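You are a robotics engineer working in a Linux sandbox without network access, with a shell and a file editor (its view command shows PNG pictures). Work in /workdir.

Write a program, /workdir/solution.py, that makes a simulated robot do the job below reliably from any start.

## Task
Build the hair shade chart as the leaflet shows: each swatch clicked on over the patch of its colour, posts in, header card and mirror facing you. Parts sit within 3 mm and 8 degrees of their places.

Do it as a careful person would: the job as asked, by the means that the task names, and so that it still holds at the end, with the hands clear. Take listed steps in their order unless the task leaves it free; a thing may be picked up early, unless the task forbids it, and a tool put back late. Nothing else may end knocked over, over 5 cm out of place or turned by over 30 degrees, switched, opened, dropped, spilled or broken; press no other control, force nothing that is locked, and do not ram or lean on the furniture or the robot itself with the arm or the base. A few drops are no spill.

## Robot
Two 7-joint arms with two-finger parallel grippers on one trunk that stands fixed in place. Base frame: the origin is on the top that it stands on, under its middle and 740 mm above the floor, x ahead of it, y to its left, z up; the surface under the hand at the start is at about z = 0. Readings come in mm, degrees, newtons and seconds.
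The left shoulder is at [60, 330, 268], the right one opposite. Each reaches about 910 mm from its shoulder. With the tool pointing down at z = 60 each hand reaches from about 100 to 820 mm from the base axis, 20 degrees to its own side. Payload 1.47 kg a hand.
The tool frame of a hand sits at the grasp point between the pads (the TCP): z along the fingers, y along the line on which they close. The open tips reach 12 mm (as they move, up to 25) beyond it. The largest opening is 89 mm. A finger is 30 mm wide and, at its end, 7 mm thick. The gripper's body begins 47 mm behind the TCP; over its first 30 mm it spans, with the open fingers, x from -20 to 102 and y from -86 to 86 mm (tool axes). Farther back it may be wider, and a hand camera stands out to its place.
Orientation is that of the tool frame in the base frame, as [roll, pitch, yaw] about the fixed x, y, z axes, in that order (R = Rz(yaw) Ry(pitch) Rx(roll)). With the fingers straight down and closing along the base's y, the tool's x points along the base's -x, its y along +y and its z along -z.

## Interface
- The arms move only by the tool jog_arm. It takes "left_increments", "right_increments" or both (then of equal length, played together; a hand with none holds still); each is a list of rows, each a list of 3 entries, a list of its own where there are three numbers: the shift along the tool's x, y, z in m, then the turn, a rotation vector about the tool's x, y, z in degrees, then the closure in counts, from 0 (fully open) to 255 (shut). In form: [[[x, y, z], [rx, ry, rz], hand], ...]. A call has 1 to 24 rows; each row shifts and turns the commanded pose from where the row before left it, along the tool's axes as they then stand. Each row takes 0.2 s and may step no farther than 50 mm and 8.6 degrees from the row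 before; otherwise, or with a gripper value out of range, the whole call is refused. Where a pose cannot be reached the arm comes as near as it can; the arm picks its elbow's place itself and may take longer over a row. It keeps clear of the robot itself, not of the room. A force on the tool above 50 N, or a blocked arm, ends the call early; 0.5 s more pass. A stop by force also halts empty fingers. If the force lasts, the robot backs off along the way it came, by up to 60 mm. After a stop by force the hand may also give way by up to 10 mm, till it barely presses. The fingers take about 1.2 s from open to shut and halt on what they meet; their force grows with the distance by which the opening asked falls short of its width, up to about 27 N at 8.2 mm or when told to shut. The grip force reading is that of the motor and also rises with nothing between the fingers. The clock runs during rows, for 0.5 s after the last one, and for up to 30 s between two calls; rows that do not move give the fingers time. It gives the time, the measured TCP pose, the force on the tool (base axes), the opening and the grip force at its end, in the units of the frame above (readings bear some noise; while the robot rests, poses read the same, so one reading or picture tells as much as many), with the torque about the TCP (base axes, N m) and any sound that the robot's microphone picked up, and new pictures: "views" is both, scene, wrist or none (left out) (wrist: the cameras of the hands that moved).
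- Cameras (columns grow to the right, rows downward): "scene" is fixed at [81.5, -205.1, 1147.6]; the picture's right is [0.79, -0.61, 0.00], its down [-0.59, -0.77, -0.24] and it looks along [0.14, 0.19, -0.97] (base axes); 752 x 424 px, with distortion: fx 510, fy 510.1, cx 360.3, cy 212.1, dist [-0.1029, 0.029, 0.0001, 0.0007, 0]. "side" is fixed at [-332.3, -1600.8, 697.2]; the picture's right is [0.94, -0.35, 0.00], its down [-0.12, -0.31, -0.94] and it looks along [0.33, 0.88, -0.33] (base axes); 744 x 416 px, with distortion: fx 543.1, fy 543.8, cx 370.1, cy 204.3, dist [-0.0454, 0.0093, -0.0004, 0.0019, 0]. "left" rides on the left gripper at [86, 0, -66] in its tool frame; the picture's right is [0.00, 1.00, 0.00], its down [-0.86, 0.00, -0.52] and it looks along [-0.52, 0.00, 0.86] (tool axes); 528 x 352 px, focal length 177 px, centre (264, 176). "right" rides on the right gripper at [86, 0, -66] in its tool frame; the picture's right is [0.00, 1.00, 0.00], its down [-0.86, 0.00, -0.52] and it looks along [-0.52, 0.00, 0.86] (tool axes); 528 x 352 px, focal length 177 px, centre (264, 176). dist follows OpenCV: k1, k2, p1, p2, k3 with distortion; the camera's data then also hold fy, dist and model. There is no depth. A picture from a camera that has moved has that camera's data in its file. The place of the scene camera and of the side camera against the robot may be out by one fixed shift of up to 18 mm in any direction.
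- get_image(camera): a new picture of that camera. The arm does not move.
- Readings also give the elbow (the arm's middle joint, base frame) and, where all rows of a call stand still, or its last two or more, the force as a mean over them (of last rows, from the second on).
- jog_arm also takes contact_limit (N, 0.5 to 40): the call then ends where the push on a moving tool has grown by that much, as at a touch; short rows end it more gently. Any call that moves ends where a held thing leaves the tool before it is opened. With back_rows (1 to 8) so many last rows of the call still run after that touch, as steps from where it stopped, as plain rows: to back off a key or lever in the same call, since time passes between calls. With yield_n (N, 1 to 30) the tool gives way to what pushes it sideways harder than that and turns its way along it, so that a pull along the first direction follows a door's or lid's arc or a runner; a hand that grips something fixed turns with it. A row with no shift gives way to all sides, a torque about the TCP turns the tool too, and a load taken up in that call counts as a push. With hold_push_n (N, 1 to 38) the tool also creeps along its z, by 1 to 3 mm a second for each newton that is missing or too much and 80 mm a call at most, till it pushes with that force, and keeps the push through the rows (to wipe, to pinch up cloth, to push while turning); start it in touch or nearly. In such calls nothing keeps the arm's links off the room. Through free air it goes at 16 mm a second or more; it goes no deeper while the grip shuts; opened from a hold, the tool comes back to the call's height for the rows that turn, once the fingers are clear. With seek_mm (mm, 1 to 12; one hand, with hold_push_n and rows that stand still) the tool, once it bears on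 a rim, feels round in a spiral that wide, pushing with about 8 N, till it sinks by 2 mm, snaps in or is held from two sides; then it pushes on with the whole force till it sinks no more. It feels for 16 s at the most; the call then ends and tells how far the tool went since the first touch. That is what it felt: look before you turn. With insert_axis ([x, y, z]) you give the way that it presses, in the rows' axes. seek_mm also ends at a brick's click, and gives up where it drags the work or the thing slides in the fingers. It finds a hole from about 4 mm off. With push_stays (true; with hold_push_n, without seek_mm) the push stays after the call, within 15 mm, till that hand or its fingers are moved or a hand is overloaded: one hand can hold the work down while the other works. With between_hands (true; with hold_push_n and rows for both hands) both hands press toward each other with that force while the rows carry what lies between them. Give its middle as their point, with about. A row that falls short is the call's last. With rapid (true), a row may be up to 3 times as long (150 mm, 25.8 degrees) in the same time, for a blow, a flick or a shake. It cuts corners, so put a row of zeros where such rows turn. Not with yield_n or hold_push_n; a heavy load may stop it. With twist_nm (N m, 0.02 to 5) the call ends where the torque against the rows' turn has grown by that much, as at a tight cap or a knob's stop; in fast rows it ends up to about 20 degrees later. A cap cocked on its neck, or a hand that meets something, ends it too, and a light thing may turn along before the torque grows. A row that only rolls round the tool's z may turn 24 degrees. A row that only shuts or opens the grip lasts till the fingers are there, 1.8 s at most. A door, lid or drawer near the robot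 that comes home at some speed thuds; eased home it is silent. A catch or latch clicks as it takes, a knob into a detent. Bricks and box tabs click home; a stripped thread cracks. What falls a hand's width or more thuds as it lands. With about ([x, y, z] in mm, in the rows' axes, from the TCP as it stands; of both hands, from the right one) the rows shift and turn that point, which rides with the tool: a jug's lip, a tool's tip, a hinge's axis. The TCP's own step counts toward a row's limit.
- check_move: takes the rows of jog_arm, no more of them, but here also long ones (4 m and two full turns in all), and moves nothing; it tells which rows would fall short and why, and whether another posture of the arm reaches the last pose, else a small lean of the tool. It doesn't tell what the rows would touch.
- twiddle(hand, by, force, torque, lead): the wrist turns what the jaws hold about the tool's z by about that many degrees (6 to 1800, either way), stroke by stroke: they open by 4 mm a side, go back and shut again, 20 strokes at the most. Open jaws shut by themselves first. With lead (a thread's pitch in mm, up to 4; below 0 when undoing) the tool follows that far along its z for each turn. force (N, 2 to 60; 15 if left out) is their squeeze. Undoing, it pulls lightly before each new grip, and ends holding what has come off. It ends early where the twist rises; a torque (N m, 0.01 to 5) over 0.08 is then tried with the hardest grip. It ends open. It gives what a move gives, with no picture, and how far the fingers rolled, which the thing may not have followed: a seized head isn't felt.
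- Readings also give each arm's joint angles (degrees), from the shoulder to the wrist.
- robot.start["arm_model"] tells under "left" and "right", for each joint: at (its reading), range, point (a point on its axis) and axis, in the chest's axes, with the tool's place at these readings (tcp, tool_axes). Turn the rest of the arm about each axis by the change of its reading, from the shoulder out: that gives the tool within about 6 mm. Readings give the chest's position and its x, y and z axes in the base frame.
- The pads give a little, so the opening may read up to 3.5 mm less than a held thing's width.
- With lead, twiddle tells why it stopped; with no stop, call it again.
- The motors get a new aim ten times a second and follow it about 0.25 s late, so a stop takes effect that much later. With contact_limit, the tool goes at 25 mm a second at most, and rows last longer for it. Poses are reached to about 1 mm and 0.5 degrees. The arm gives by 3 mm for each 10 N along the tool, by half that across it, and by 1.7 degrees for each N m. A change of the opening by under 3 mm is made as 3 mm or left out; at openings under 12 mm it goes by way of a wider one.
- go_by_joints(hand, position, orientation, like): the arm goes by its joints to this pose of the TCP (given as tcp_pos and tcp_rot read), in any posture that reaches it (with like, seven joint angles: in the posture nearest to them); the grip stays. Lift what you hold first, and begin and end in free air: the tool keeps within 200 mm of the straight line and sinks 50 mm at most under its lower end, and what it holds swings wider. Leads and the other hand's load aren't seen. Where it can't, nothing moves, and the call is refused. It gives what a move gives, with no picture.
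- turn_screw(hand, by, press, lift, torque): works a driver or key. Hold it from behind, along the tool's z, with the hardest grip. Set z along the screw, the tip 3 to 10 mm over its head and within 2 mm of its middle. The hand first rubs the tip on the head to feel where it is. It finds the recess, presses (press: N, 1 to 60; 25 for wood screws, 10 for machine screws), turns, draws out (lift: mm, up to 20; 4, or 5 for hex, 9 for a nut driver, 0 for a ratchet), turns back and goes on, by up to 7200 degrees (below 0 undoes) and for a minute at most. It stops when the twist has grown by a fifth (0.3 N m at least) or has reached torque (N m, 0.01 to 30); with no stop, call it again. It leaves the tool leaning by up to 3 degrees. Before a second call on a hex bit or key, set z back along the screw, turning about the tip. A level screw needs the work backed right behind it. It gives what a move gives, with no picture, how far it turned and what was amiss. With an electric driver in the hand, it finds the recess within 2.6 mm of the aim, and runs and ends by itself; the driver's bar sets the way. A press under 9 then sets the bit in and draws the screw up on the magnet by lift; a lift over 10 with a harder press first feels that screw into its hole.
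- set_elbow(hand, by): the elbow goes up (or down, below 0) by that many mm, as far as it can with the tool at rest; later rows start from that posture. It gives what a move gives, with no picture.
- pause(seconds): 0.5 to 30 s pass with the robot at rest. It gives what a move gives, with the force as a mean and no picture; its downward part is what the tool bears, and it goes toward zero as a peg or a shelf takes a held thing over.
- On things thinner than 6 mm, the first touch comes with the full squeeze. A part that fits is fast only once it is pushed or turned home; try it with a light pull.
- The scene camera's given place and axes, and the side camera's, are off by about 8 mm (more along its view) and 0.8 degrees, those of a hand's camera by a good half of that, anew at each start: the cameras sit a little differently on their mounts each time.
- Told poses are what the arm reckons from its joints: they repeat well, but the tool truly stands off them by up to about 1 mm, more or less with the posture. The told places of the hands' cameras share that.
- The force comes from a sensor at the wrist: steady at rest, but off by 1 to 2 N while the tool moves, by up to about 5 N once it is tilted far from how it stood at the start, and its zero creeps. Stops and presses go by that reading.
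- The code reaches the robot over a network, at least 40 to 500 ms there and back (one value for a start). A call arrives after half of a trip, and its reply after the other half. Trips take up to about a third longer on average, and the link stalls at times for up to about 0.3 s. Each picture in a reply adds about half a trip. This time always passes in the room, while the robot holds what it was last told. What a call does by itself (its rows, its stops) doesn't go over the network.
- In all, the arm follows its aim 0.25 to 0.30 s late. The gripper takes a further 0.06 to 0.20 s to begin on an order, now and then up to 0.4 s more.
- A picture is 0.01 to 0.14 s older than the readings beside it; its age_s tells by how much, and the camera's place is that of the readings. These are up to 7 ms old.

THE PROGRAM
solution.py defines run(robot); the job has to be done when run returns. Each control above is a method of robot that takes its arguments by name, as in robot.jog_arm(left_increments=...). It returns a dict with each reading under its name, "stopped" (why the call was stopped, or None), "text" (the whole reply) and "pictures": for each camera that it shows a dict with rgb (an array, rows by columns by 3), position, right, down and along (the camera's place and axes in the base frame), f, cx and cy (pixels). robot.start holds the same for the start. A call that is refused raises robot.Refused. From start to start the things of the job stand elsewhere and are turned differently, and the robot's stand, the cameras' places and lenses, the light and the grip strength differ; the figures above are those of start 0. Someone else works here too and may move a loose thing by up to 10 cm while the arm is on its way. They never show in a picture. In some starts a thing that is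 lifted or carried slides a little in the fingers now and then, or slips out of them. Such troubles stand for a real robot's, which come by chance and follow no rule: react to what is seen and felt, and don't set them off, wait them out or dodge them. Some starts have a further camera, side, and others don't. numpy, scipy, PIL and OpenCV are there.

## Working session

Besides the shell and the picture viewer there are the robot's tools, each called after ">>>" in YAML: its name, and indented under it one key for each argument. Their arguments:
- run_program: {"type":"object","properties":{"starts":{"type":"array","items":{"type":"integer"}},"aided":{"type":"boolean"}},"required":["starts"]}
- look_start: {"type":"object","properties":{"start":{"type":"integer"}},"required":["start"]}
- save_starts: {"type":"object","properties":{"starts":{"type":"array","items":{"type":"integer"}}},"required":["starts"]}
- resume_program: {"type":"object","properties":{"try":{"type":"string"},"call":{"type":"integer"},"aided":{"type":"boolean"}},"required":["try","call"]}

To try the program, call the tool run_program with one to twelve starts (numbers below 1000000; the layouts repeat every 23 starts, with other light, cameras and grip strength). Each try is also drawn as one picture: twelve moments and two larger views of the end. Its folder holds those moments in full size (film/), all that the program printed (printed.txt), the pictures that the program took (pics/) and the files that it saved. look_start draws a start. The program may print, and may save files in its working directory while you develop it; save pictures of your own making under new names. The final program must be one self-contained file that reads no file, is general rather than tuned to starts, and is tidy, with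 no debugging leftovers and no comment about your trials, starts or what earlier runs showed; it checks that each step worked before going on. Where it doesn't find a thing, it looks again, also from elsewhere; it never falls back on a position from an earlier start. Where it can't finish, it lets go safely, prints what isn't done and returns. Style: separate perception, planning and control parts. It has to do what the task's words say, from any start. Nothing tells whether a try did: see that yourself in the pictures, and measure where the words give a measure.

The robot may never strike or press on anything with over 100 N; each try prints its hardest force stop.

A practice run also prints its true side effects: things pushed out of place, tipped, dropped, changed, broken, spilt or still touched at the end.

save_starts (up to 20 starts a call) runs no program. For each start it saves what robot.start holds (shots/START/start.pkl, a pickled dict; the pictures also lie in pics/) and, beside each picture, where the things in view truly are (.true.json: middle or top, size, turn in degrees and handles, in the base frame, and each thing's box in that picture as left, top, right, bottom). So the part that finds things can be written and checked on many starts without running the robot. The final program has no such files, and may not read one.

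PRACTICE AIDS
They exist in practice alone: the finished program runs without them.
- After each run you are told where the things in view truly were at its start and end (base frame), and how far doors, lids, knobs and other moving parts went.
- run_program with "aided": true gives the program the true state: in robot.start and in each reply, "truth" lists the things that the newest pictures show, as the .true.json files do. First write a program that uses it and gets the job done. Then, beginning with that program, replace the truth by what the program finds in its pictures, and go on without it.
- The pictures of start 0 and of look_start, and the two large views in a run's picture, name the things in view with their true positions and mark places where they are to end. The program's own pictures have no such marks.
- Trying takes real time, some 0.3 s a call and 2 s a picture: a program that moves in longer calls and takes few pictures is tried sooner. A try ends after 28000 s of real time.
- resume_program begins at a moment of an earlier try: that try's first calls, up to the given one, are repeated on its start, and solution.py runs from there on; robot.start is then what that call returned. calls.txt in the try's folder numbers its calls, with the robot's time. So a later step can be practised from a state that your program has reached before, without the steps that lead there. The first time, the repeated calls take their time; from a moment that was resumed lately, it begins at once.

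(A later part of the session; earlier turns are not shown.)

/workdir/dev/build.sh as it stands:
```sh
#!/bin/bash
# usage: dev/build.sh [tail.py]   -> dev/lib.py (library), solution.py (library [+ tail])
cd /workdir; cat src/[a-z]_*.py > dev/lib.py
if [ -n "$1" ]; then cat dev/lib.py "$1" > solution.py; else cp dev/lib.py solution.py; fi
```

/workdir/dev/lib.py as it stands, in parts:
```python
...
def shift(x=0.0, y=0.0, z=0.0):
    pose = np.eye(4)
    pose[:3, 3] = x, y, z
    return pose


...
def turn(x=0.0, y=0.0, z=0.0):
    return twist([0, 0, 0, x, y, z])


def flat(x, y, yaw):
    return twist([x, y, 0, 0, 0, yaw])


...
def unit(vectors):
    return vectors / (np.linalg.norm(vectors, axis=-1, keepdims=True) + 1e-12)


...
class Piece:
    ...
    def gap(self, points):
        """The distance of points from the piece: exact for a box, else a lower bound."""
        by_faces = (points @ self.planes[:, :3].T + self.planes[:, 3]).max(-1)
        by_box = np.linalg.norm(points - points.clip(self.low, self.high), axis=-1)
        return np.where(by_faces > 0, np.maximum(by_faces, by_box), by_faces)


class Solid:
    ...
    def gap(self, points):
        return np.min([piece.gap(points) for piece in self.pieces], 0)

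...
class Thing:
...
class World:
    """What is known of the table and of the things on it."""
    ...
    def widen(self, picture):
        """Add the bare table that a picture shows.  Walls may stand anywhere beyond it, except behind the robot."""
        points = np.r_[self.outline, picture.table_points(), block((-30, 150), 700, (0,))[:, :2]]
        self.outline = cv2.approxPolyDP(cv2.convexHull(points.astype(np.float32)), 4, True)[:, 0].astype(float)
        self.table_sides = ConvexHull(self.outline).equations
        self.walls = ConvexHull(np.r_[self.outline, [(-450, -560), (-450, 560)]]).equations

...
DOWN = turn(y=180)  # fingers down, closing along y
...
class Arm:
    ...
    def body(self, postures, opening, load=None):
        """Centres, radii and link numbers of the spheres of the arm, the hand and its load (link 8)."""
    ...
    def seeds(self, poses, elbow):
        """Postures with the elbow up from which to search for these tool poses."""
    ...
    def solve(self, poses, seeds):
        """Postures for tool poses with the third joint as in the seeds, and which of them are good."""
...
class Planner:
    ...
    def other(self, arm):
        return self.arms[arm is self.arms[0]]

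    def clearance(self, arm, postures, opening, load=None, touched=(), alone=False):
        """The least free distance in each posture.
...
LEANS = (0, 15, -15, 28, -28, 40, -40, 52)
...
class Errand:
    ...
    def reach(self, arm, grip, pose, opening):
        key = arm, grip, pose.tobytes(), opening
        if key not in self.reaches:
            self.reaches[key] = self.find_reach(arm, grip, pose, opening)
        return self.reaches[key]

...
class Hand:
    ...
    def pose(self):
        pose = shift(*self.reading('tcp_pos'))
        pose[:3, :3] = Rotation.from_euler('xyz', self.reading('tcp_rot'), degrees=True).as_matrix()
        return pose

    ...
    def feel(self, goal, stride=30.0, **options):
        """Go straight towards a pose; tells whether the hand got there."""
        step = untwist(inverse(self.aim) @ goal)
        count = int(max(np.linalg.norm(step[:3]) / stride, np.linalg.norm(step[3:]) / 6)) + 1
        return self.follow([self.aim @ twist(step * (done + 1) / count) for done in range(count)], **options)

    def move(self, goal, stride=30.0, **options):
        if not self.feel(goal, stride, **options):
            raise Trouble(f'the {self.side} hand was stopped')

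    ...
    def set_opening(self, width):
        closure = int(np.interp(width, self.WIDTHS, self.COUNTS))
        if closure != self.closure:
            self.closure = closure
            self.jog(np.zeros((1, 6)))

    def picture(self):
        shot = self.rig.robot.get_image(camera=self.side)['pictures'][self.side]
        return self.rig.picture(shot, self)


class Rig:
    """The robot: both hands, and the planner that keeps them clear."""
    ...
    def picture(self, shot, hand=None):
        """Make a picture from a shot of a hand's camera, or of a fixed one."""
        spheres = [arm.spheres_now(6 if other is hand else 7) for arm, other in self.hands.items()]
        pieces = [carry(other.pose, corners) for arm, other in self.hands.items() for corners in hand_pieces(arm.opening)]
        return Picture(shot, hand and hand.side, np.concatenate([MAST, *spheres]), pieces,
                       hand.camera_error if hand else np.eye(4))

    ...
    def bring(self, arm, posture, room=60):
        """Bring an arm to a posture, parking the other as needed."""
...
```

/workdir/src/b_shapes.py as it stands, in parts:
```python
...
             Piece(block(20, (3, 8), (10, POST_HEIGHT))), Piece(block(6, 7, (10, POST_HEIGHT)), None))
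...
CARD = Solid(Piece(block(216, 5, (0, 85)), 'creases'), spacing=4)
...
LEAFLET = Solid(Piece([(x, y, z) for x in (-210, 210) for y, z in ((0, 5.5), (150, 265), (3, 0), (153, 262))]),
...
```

View /workdir/v/a.png

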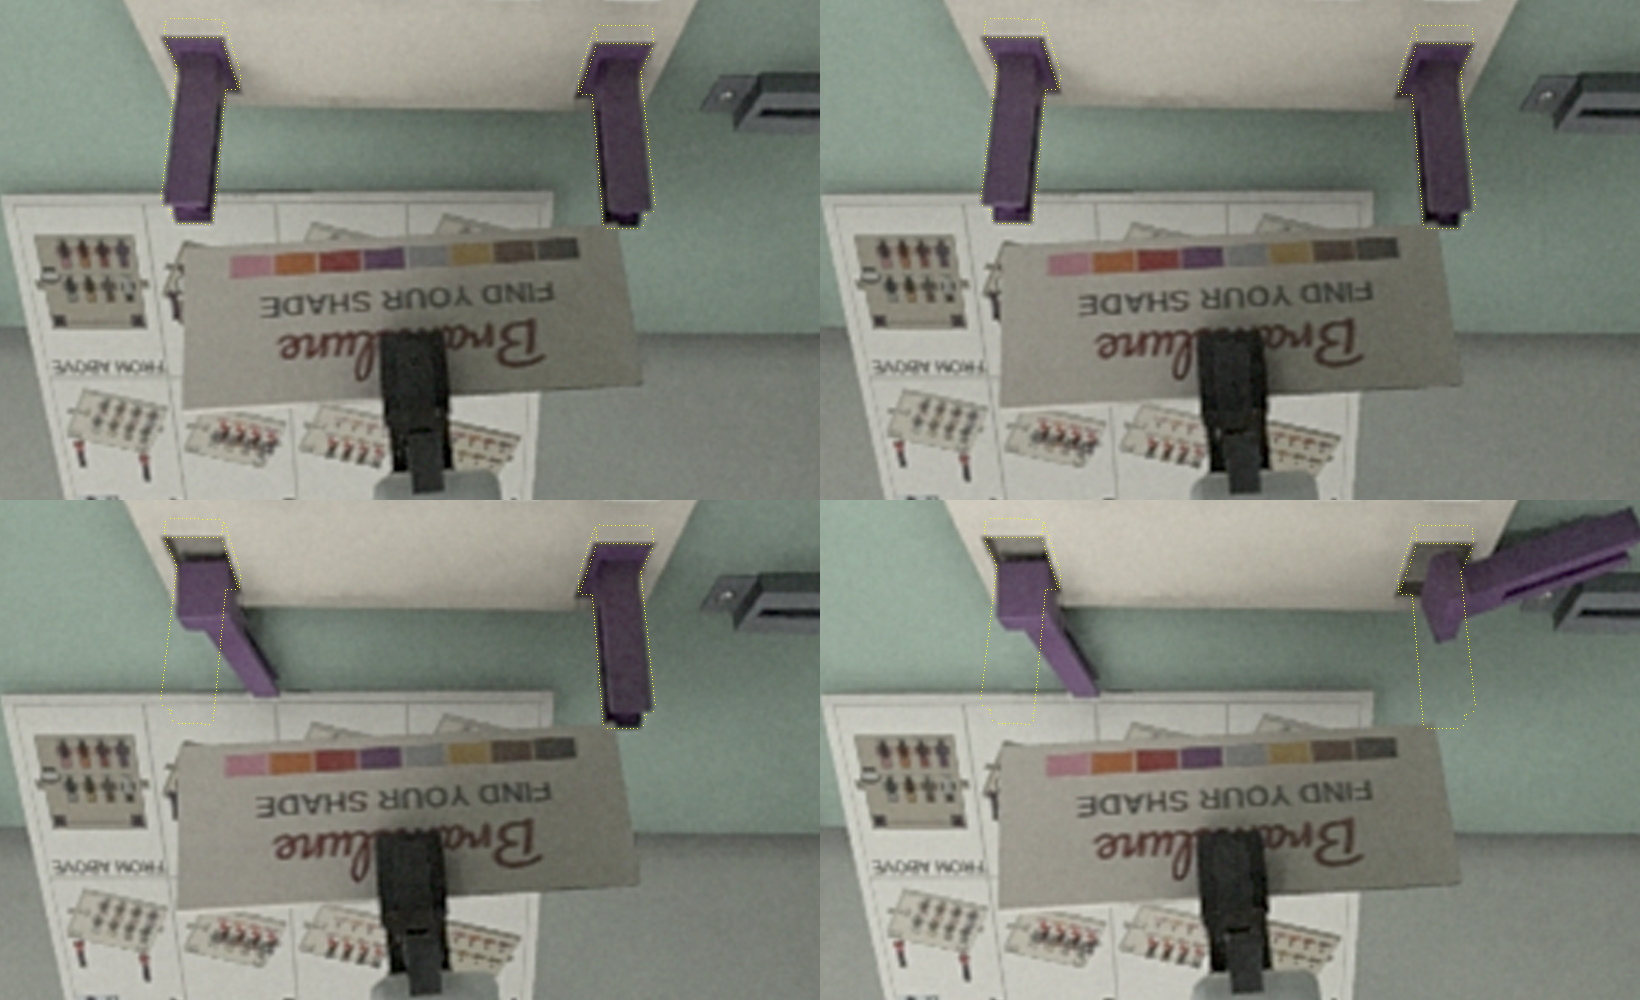

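```bash
cd /workdir
cat > dev/tail_x.py <<'E'

def run(robot):
    import pickle
    np.set_printoptions(suppress=True, precision=1, linewidth=200)
    world=World(); rig=Rig(robot,world); pl=rig.planner
    for p in [rig.picture(robot.start['pictures']['scene'])]: world.widen(p)
    world.things=[Thing('l',LEAFLET,flat(652,20,-93)@shift(y=-96)),Thing('c',CARD,flat(465,310,-90)),Thing('p',POST,flat(225,-215,0)),Thing('p',POST,flat(461,-350,0))]; world.floor=22
    for h in rig.hands.values(): h.move(shift(z=330-h.pose[2,3])@h.pose); h.set_opening(41)
    rng=np.random.default_rng(1); out=[]
    for k in range(66):
        arm=pl.arms[k//33]; other=pl.other(arm); h=rig.hands[arm]
        tgt=[other.foot,np.zeros(3),arm.foot][k%33//11]
        for _ in range(4000):
            a=rng.uniform(-100,100); r=rng.uniform(100,260)
            T=shift(*tgt)@turn(z=a)@shift(r,0,rng.uniform(55,130))@turn(z=rng.uniform(0,360))@turn(y=rng.choice(LEANS))@DOWN
            q,g=arm.solve(T[None],arm.seeds(T[None],rng.choice([0,0,35,-35])))
            if g[0] and 14<pl.clearance(arm,q,41,alone=True)[0]:
                d=unit((tgt-T[:3,3])*[1,1,0]); T2=shift(*d*60)@T; q2,g2=arm.solve(T2[None],q)
                C,R,L=arm.body(q2,41)
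                if g2[0] and pl.clearance(arm,q2,41,alone=True)[0]<-15 and (world.gap(C[0])-R)[L>=3].min()>5: break
        else: continue
        try: rig.bring(arm,q[0])
        except Trouble as t: out.append((arm.side,None,None,str(t)+str({k:v for k,v in rig.reply.items() if 'reach' in k}))); continue
        h.feel(T2,stride=4,contact_limit=6)
        out.append((arm.side,arm.posture,other.posture,str({k:v for k,v in rig.reply.items() if 'reach' in k})+str(rig.reply['stopped'])))
        h.feel(T)
    pickle.dump(out,open('probe.pkl','wb'))
E
dev/build.sh dev/tail_x.py
```

```text
(no output)
```

>>> run_program:
  starts: [0]
  aided: true

```text
start 0: the program ran to its end; ended at 665 s after 307 calls; force stops 0; side effects: none; picture: runs/016_start0/film.png
truly, at the start (base frame, mm): grooved post middle [225.0, -215.0, 52.0], turned -11.0 degrees; grooved post middle [461.0, -350.0, 52.0], turned -124.0 degrees; header card middle [465.0, 310.0, 47.0], turned -90.0 degrees; small mirror middle [589.0, -289.0, 47.0], turned 21.0 degrees; black hair swatch middle [472.0, -456.0, 9.0], turned -130.0 degrees; brown hair swatch middle [329.0, 352.0, 9.0], turned -166.0 degrees; gold hair swatch middle [441.0, -236.0, 9.0], turned 128.0 degrees; silver hair swatch middle [88.0, 68.0, 9.0], turned -16.0 degrees; purple hair swatch middle [266.0, -268.0, 9.0], turned 89.0 degrees; red hair swatch middle [70.0, 209.0, 9.0], turned 39.0 degrees; orange hair swatch middle [377.0, 209.0, 9.0], turned -136.0 degrees; pink hair swatch middle [300.0, -369.0, 9.0], turned 99.0 degrees; leaflet middle [652.0, 20.0, 133.0], turned -93.0 degrees; sealed tint gloves carton middle [680.0, -550.0, 45.0], turned -82.0 degrees
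truly, at the end (base frame, mm): grooved post middle [225.0, -215.0, 52.0], turned -11.0 degrees; grooved post middle [461.0, -350.0, 52.0], turned -124.0 degrees; header card middle [465.0, 310.0, 47.0], turned -90.0 degrees; small mirror middle [589.0, -289.0, 47.0], turned 21.0 degrees; black hair swatch middle [472.0, -456.0, 9.0], turned -130.0 degrees; brown hair swatch middle [329.0, 352.0, 9.0], turned -166.0 degrees; gold hair swatch middle [441.0, -236.0, 9.0], turned 128.0 degrees; silver hair swatch middle [88.0, 68.0, 9.0], turned -16.0 degrees; purple hair swatch middle [266.0, -268.0, 9.0], turned 89.0 degrees; red hair swatch middle [70.0, 209.0, 9.0], turned 39.0 degrees; orange hair swatch middle [377.0, 209.0, 9.0], turned -136.0 degrees; pink hair swatch middle [300.0, -369.0, 9.0], turned 99.0 degrees
```

```bash
cd /workdir; ls; ls dev src runs; wc -l src/*.py; cat dev/build.sh
```

```text
dev
pics
runs
shots
solution.py
src
start0
v
dev:
ba.py
base0.py
board.pkl
brief.sh
build.sh
cal0.pkl
ex.py
ex2.py
exbase.py
fake.py
geo.py
kin0.py
lib.py
m_arm.py
m_board.py
m_board2.py
m_parts.py
m_parts2.py
m_parts3.py
sheet.py
show.py
t1.py
t2.py
t3.py
t4.py
t_plan.py
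t_plan2.py
t_table.py
tail_log.py
tail_survey.py
tail_x.py
tlib.py

runs:
003_start8
004_start0
005_start0
006_start0
007_start0
008_start0
009_start0
010_start0
011_start0
011_start11
011_start12
011_start2
012_start0
013_start0
014_start0
015_start0
015_start1
015_start3
015_start4
016_start0

src:
a_head.py
b_shapes.py
c_picture.py
c_search.py
d_world.py
d_xfind.py
e_planning.py
f_planner.py
g_grips.py
h_control.py
i_lookout.py
j_job.py
  165 src/a_head.py
   92 src/b_shapes.py
  127 src/c_picture.py
  129 src/c_search.py
   55 src/d_world.py
  130 src/d_xfind.py
  110 src/e_planning.py
  134 src/f_planner.py
  150 src/g_grips.py
  134 src/h_control.py
  158 src/i_lookout.py
  205 src/j_job.py
 1589 total
#!/bin/bash
# usage: dev/build.sh [tail.py]   -> dev/lib.py (library), solution.py (library [+ tail])
cd /workdir; cat src/[a-z]_*.py > dev/lib.py
if [ -n "$1" ]; then cat dev/lib.py "$1" > solution.py; else cp dev/lib.py solution.py; fi
```

```bash
cd /workdir; cat src/a_head.py src/b_shapes.py
```

```text
"""Assemble the hair shade chart with a two-armed robot.

The order is the leaflet's: back row of swatches, front row, the two posts, the
header card, the mirror.  The file has five parts: geometry, shapes, perception,
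planning and control, with the job itself at the end.

Lengths are in mm and angles in degrees.  A pose is a 4 x 4 matrix.  The frames
of the board and of its parts have x to the right, y to the back and z up, with
the origin on the underside.
"""
import itertools
from dataclasses import dataclass, field

import cv2
import numpy as np
from scipy.optimize import linear_sum_assignment
from scipy.sparse.csgraph import dijkstra
from scipy.spatial import ConvexHull
from scipy.spatial.distance import cdist
from scipy.spatial.transform import Rotation

# =============================================================================
# Geometry
# =============================================================================


def shift(x=0.0, y=0.0, z=0.0):
    pose = np.eye(4)
    pose[:3, 3] = x, y, z
    return pose


def twist(step):
    """The pose for a shift (first three) and a rotation vector (last three)."""
    pose = shift(*step[:3])
    pose[:3, :3] = cv2.Rodrigues(np.radians(np.array(step[3:], float)))[0]
    return pose


def untwist(pose):
    return np.r_[pose[:3, 3], Rotation.from_matrix(pose[:3, :3]).as_rotvec(degrees=True)]


def turn(x=0.0, y=0.0, z=0.0):
    return twist([0, 0, 0, x, y, z])


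def flat(x, y, yaw):
    return twist([x, y, 0, 0, 0, yaw])


def inverse(pose):
    back = np.eye(4)
    back[:3, :3] = pose[:3, :3].T
    back[:3, 3] = -pose[:3, :3].T @ pose[:3, 3]
    return back


def carry(pose, points):
    return np.asarray(points, float) @ pose[:3, :3].T + pose[:3, 3]


def heading(pose):
    return np.degrees(np.arctan2(pose[1, 0], pose[0, 0]))


def apart(first, second):
    """Distance and angle between two poses."""
    step = untwist(inverse(first) @ second)
    return np.linalg.norm(step[:3]), np.linalg.norm(step[3:])


def unit(vectors):
    return vectors / (np.linalg.norm(vectors, axis=-1, keepdims=True) + 1e-12)


def grid(*axes):
    """All combinations of the axes' values, one in each row."""
    return np.stack(np.meshgrid(*axes, indexing='ij'), -1).reshape(-1, len(axes)).astype(float)


def circle(radius, count):
    angles = np.linspace(0, 2 * np.pi, count, endpoint=False)
    return radius * np.c_[np.cos(angles), np.sin(angles)]


def block(xs, ys, zs):
    """Corners of a box; a single number stands for a size about zero."""
    return grid(*[(-side / 2, side / 2) if np.isscalar(side) else side for side in (xs, ys, zs)])


class Piece:
    """A convex body.

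    Its edges show in a picture as 'outline' (against the background only), as
    'creases' (wherever they face the camera), as 'top' (those of the upper
    face only) or not at all (None).
    """

    def __init__(self, corners, shows='outline'):
        self.corners, self.shows = np.asarray(corners, float), shows
        self.low, self.high = self.corners.min(0), self.corners.max(0)
        hull = ConvexHull(self.corners)
        self.planes = hull.equations[np.unique(hull.equations.round(5) + 0.0, axis=0, return_index=True)[1]]
        self.edges = []
        for face, neighbours in enumerate(hull.neighbors):
            for opposite, other in enumerate(neighbours):
                normals = hull.equations[[face, other], :3]
                if face < other and normals[0] @ normals[1] < 0.9999:
                    self.edges.append((self.corners[np.delete(hull.simplices[face], opposite)], normals))

    def entry(self, origin, rays):
        """How far along each ray it enters the piece; infinite for a miss."""
        slope = rays @ self.planes[:, :3].T
        reach = -(self.planes[:, :3] @ origin + self.planes[:, 3]) / np.where(slope == 0, 1e-12, slope)
        enters = np.where(slope < 0, reach, 0).max(-1)
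        leaves = np.where(slope >= 0, reach, np.inf).min(-1)
        return np.where(enters < leaves, enters, np.inf)

    def gap(self, points):
        """The distance of points from the piece: exact for a box, else a lower bound."""
        by_faces = (points @ self.planes[:, :3].T + self.planes[:, 3]).max(-1)
        by_box = np.linalg.norm(points - points.clip(self.low, self.high), axis=-1)
        return np.where(by_faces > 0, np.maximum(by_faces, by_box), by_faces)


class Solid:
    """A rigid shape made of convex pieces, with sample points along its edges."""

    def __init__(self, *pieces, spacing=2.0):
        self.pieces = pieces
        self.corners = np.concatenate([piece.corners for piece in pieces])
        self.low, self.high = self.corners.min(0), self.corners.max(0)
        self.middle = (self.low + self.high) / 2
        self.radius = np.linalg.norm(self.corners - self.middle, axis=1).max()
        samples = []
        for piece in pieces:
            for (start, end), normals in piece.edges if piece.shows else ():
                length = np.linalg.norm(end - start)
                if length < 2 or (piece.shows == 'top' and normals[:, 2].max() < 0.99):
                    continue
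                count = max(1, int(length / spacing) - 1)
                for share in np.arange(1, count + 1) / (count + 1):
                    samples.append(np.r_[start + share * (end - start), (end - start) / length,
                                         normals.ravel(), piece.shows == 'outline'])
        self.samples = np.array(samples).reshape(-1, 13)

    def entry(self, origin, rays):
        return np.min([piece.entry(origin, rays) for piece in self.pieces], 0)

    def gap(self, points):
        return np.min([piece.gap(points) for piece in self.pieces], 0)

    def seen_edges(self, eye):
        """Points and directions of the edges that show from a place in the solid's frame."""
        points, along = self.samples[:, :3], self.samples[:, 3:6]
        first, second, outline = self.samples[:, 6:9], self.samples[:, 9:12], self.samples[:, 12] > 0
        sight = unit(eye - points)
        front = np.stack([(first * sight).sum(1), (second * sight).sum(1)])
        shown = (front.max(0) > 0.05) & (~outline | (front.min(0) < 0))
        points, along, outline = points[shown], along[shown], outline[shown]
        beside = points + np.where(outline, 1.0, 0.2)[:, None] * unit(first + second)[shown]
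        depth = self.entry(eye, beside - eye)
        free = np.where(outline, np.isinf(depth), depth > 0.995)
        return points[free], along[free]


# =============================================================================
# Shapes
# =============================================================================

BOARD_TOP = 18.0
SOCKET_FLOOR = 6.0
PEG_HEIGHT = 8.0
PEGS = [(x, y) for y in (38, -54) for x in (-100, -46, 8, 62)]  # back row first, left to right
PATCHES = [(x, y - 30) for x, y in PEGS]
POST_SOCKETS = [(-112, 100), (112, 100)]
MIRROR_SOCKET = (113.3, -27)
POST_HEIGHT = 104.0
GROOVE_FLOOR = 24.0
DISC = shift(0, 9.7, 67) @ turn(x=-28)  # the mirror's disc in the mirror's frame


def mark(centre, width, depth, level):
    """A rectangle drawn on a level face."""
    return Piece(block(width, depth, (level - 1, level + 0.05)) + [*centre, 0], 'top')


def hair():
    sections = ((-13, 8, 4), (-30, 11.5, 6), (-43, 10, 5), (-58, 5.5, 3))
    return Piece([(x * wide, y, 8 + z * high) for y, wide, high in sections for x, z in circle(1, 8)], None)


def disc():
    return Piece(carry(DISC, [(x, y, z) for y in (-3, 3) for x, z in circle(29, 36)]))


SWATCH = Solid(Piece(block(26, 26, (0, 18)), 'creases'), mark((0, 0), 21.6, 21.6, 18),
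               Piece(block(26, (-62, -13), (0, 3)), 'top'), hair())
FOOT = Piece(block(29.6, 29.6, (0, 12)), 'creases')
POST = Solid(FOOT, Piece(block(20, (-8, -3), (10, POST_HEIGHT))),
             Piece(block(20, (3, 8), (10, POST_HEIGHT))), Piece(block(6, 7, (10, POST_HEIGHT)), None))
MIRROR = Solid(FOOT, Piece(block(14, 9, (10, 45))), disc())
CARD = Solid(Piece(block(216, 5, (0, 85)), 'creases'), spacing=4)
RACK = Solid(Piece(block(232, 28, (0, 16))), Piece(block(276, 24, (0, 2))), spacing=4)
LEAFLET = Solid(Piece([(x, y, z) for x in (-210, 210) for y, z in ((0, 5.5), (150, 265), (3, 0), (153, 262))]),
                Piece([(x, y, z) for x in (-210, 210) for y, z in ((10, 0), (150, 250), (193, 0))], None), spacing=8)
BOARD = Solid(Piece(block(276, 250, (0, BOARD_TOP)), 'top'), Piece(block(320, 24, (0, 3)), None),
              *[mark(patch, 42, 22, BOARD_TOP) for patch in PATCHES],
              *[mark(socket, 33, 33, BOARD_TOP) for socket in POST_SOCKETS + [MIRROR_SOCKET]],
              *[Piece(block(8, 14, (BOARD_TOP, BOARD_TOP + PEG_HEIGHT)) + [*peg, 0], None) for peg in PEGS],
              spacing=4)
PART_COUNTS = {SWATCH: len(PEGS), POST: len(POST_SOCKETS), MIRROR: 1}

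# The right arm stretched upright, from its foot: link, two ends and radius of each capsule.
ARM_CAPSULES = (
    (0, (0, 0, 0), (0, 0, 0), 64), (0, (-70, 0, 20), (-70, 0, 20), 25), (0, (0, 0, 50), (0, 0, 210), 50),
    (1, (0, -5, 268), (0, -5, 268), 52),
    (2, (0, 72, 268), (0, 60, 340), 50), (2, (0, 35, 380), (0, 0, 430), 50),
    (3, (15, 0, 470), (52, 30, 561), 52),
    (4, (52, -15, 561), (52, -60, 561), 55), (4, (0, -55, 630), (-25, 0, 700), 46),
    (5, (-25, 0, 750), (-25, -50, 850), 42), (5, (-25, -50, 903), (-25, -50, 903), 42),
    (6, (-25, 10, 903), (-105, 0, 900), 45), (6, (-101, 0, 945), (-101, 0, 980), 42))
MAST_CAPSULES = (((0, 0, 15), (0, 0, 15), 48), ((-65, 0, 75), (25, 0, 75), 33), ((-10, 0, 120), (-280, 0, 900), 28))


def beads(start, end, radius):
    """Spheres (x, y, z, radius) that fill a capsule."""
    count = int(np.ceil(np.linalg.norm(np.subtract(end, start)) / max(radius, 6))) + 1
    return np.c_[np.linspace(start, end, count), np.full(count, radius)]


def finger_tip(opening):
    """How far the fingers reach beyond the TCP."""
    return np.interp(opening, (0, 16, 26, 37, 54, 72, 89), (24.5, 25.5, 25.4, 24.7, 22.5, 18.4, 12.7))


def hand_spheres(opening):
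    """Spheres (x, y, z, radius) that fill the hand, in the tool frame."""
    tip, half, knuckle = finger_tip(opening), opening / 2, 52 + 0.26 * opening
    side = [beads((-15, y, tip - 1), (15, y, tip - 1), 1) for y in (half + 1, half + 6)]
    side += [beads((x, half + 3.5, tip - 6), (x, half + 3.5, tip - 14), 3.5) for x in (-12.5, 0, 12.5)]
    side += [beads((x, half + 5.5, tip - 22), (x, half + 5.5, tip - 44), 5.5) for x in (-10.5, 10.5)]
    side += [beads((0, half + 14, tip - 46), (0, knuckle, tip - 77), 12),
             beads((0, knuckle - 6, tip - 90), (0, 40, -100), 12),
             np.array([(0, 30, -69, 24), (0, 22, -105, 32)])]
    side = np.concatenate(side)
    middle = [(0, 0, -69, 24), (0, 0, -140, 44), (-42, 0, -99, 26), (93, 0, -78, 26), (72, 0, -100, 16), (50, 0, -118, 16)]
    return np.concatenate([side, side * [1, -1, 1, 1], middle])


def hand_pieces(opening):
    """Corners of the convex pieces of the hand that its own camera sees, in the tool frame."""
    tip, half, knuckle = finger_tip(opening), opening / 2, 52 + 0.26 * opening
    side = [block(32, (half, half + 7), (tip - 17, tip)), block(32, (half, half + 12), (tip - 50, tip - 17)),
            np.r_[block(28, (half + 2, half + 24), (tip - 50, tip - 38)), block(28, (14, knuckle + 14), (-70, -58))]]
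    return side + [corners * [1, -1, 1] for corners in side] + [block(50, 112, (-80, -45))]
```

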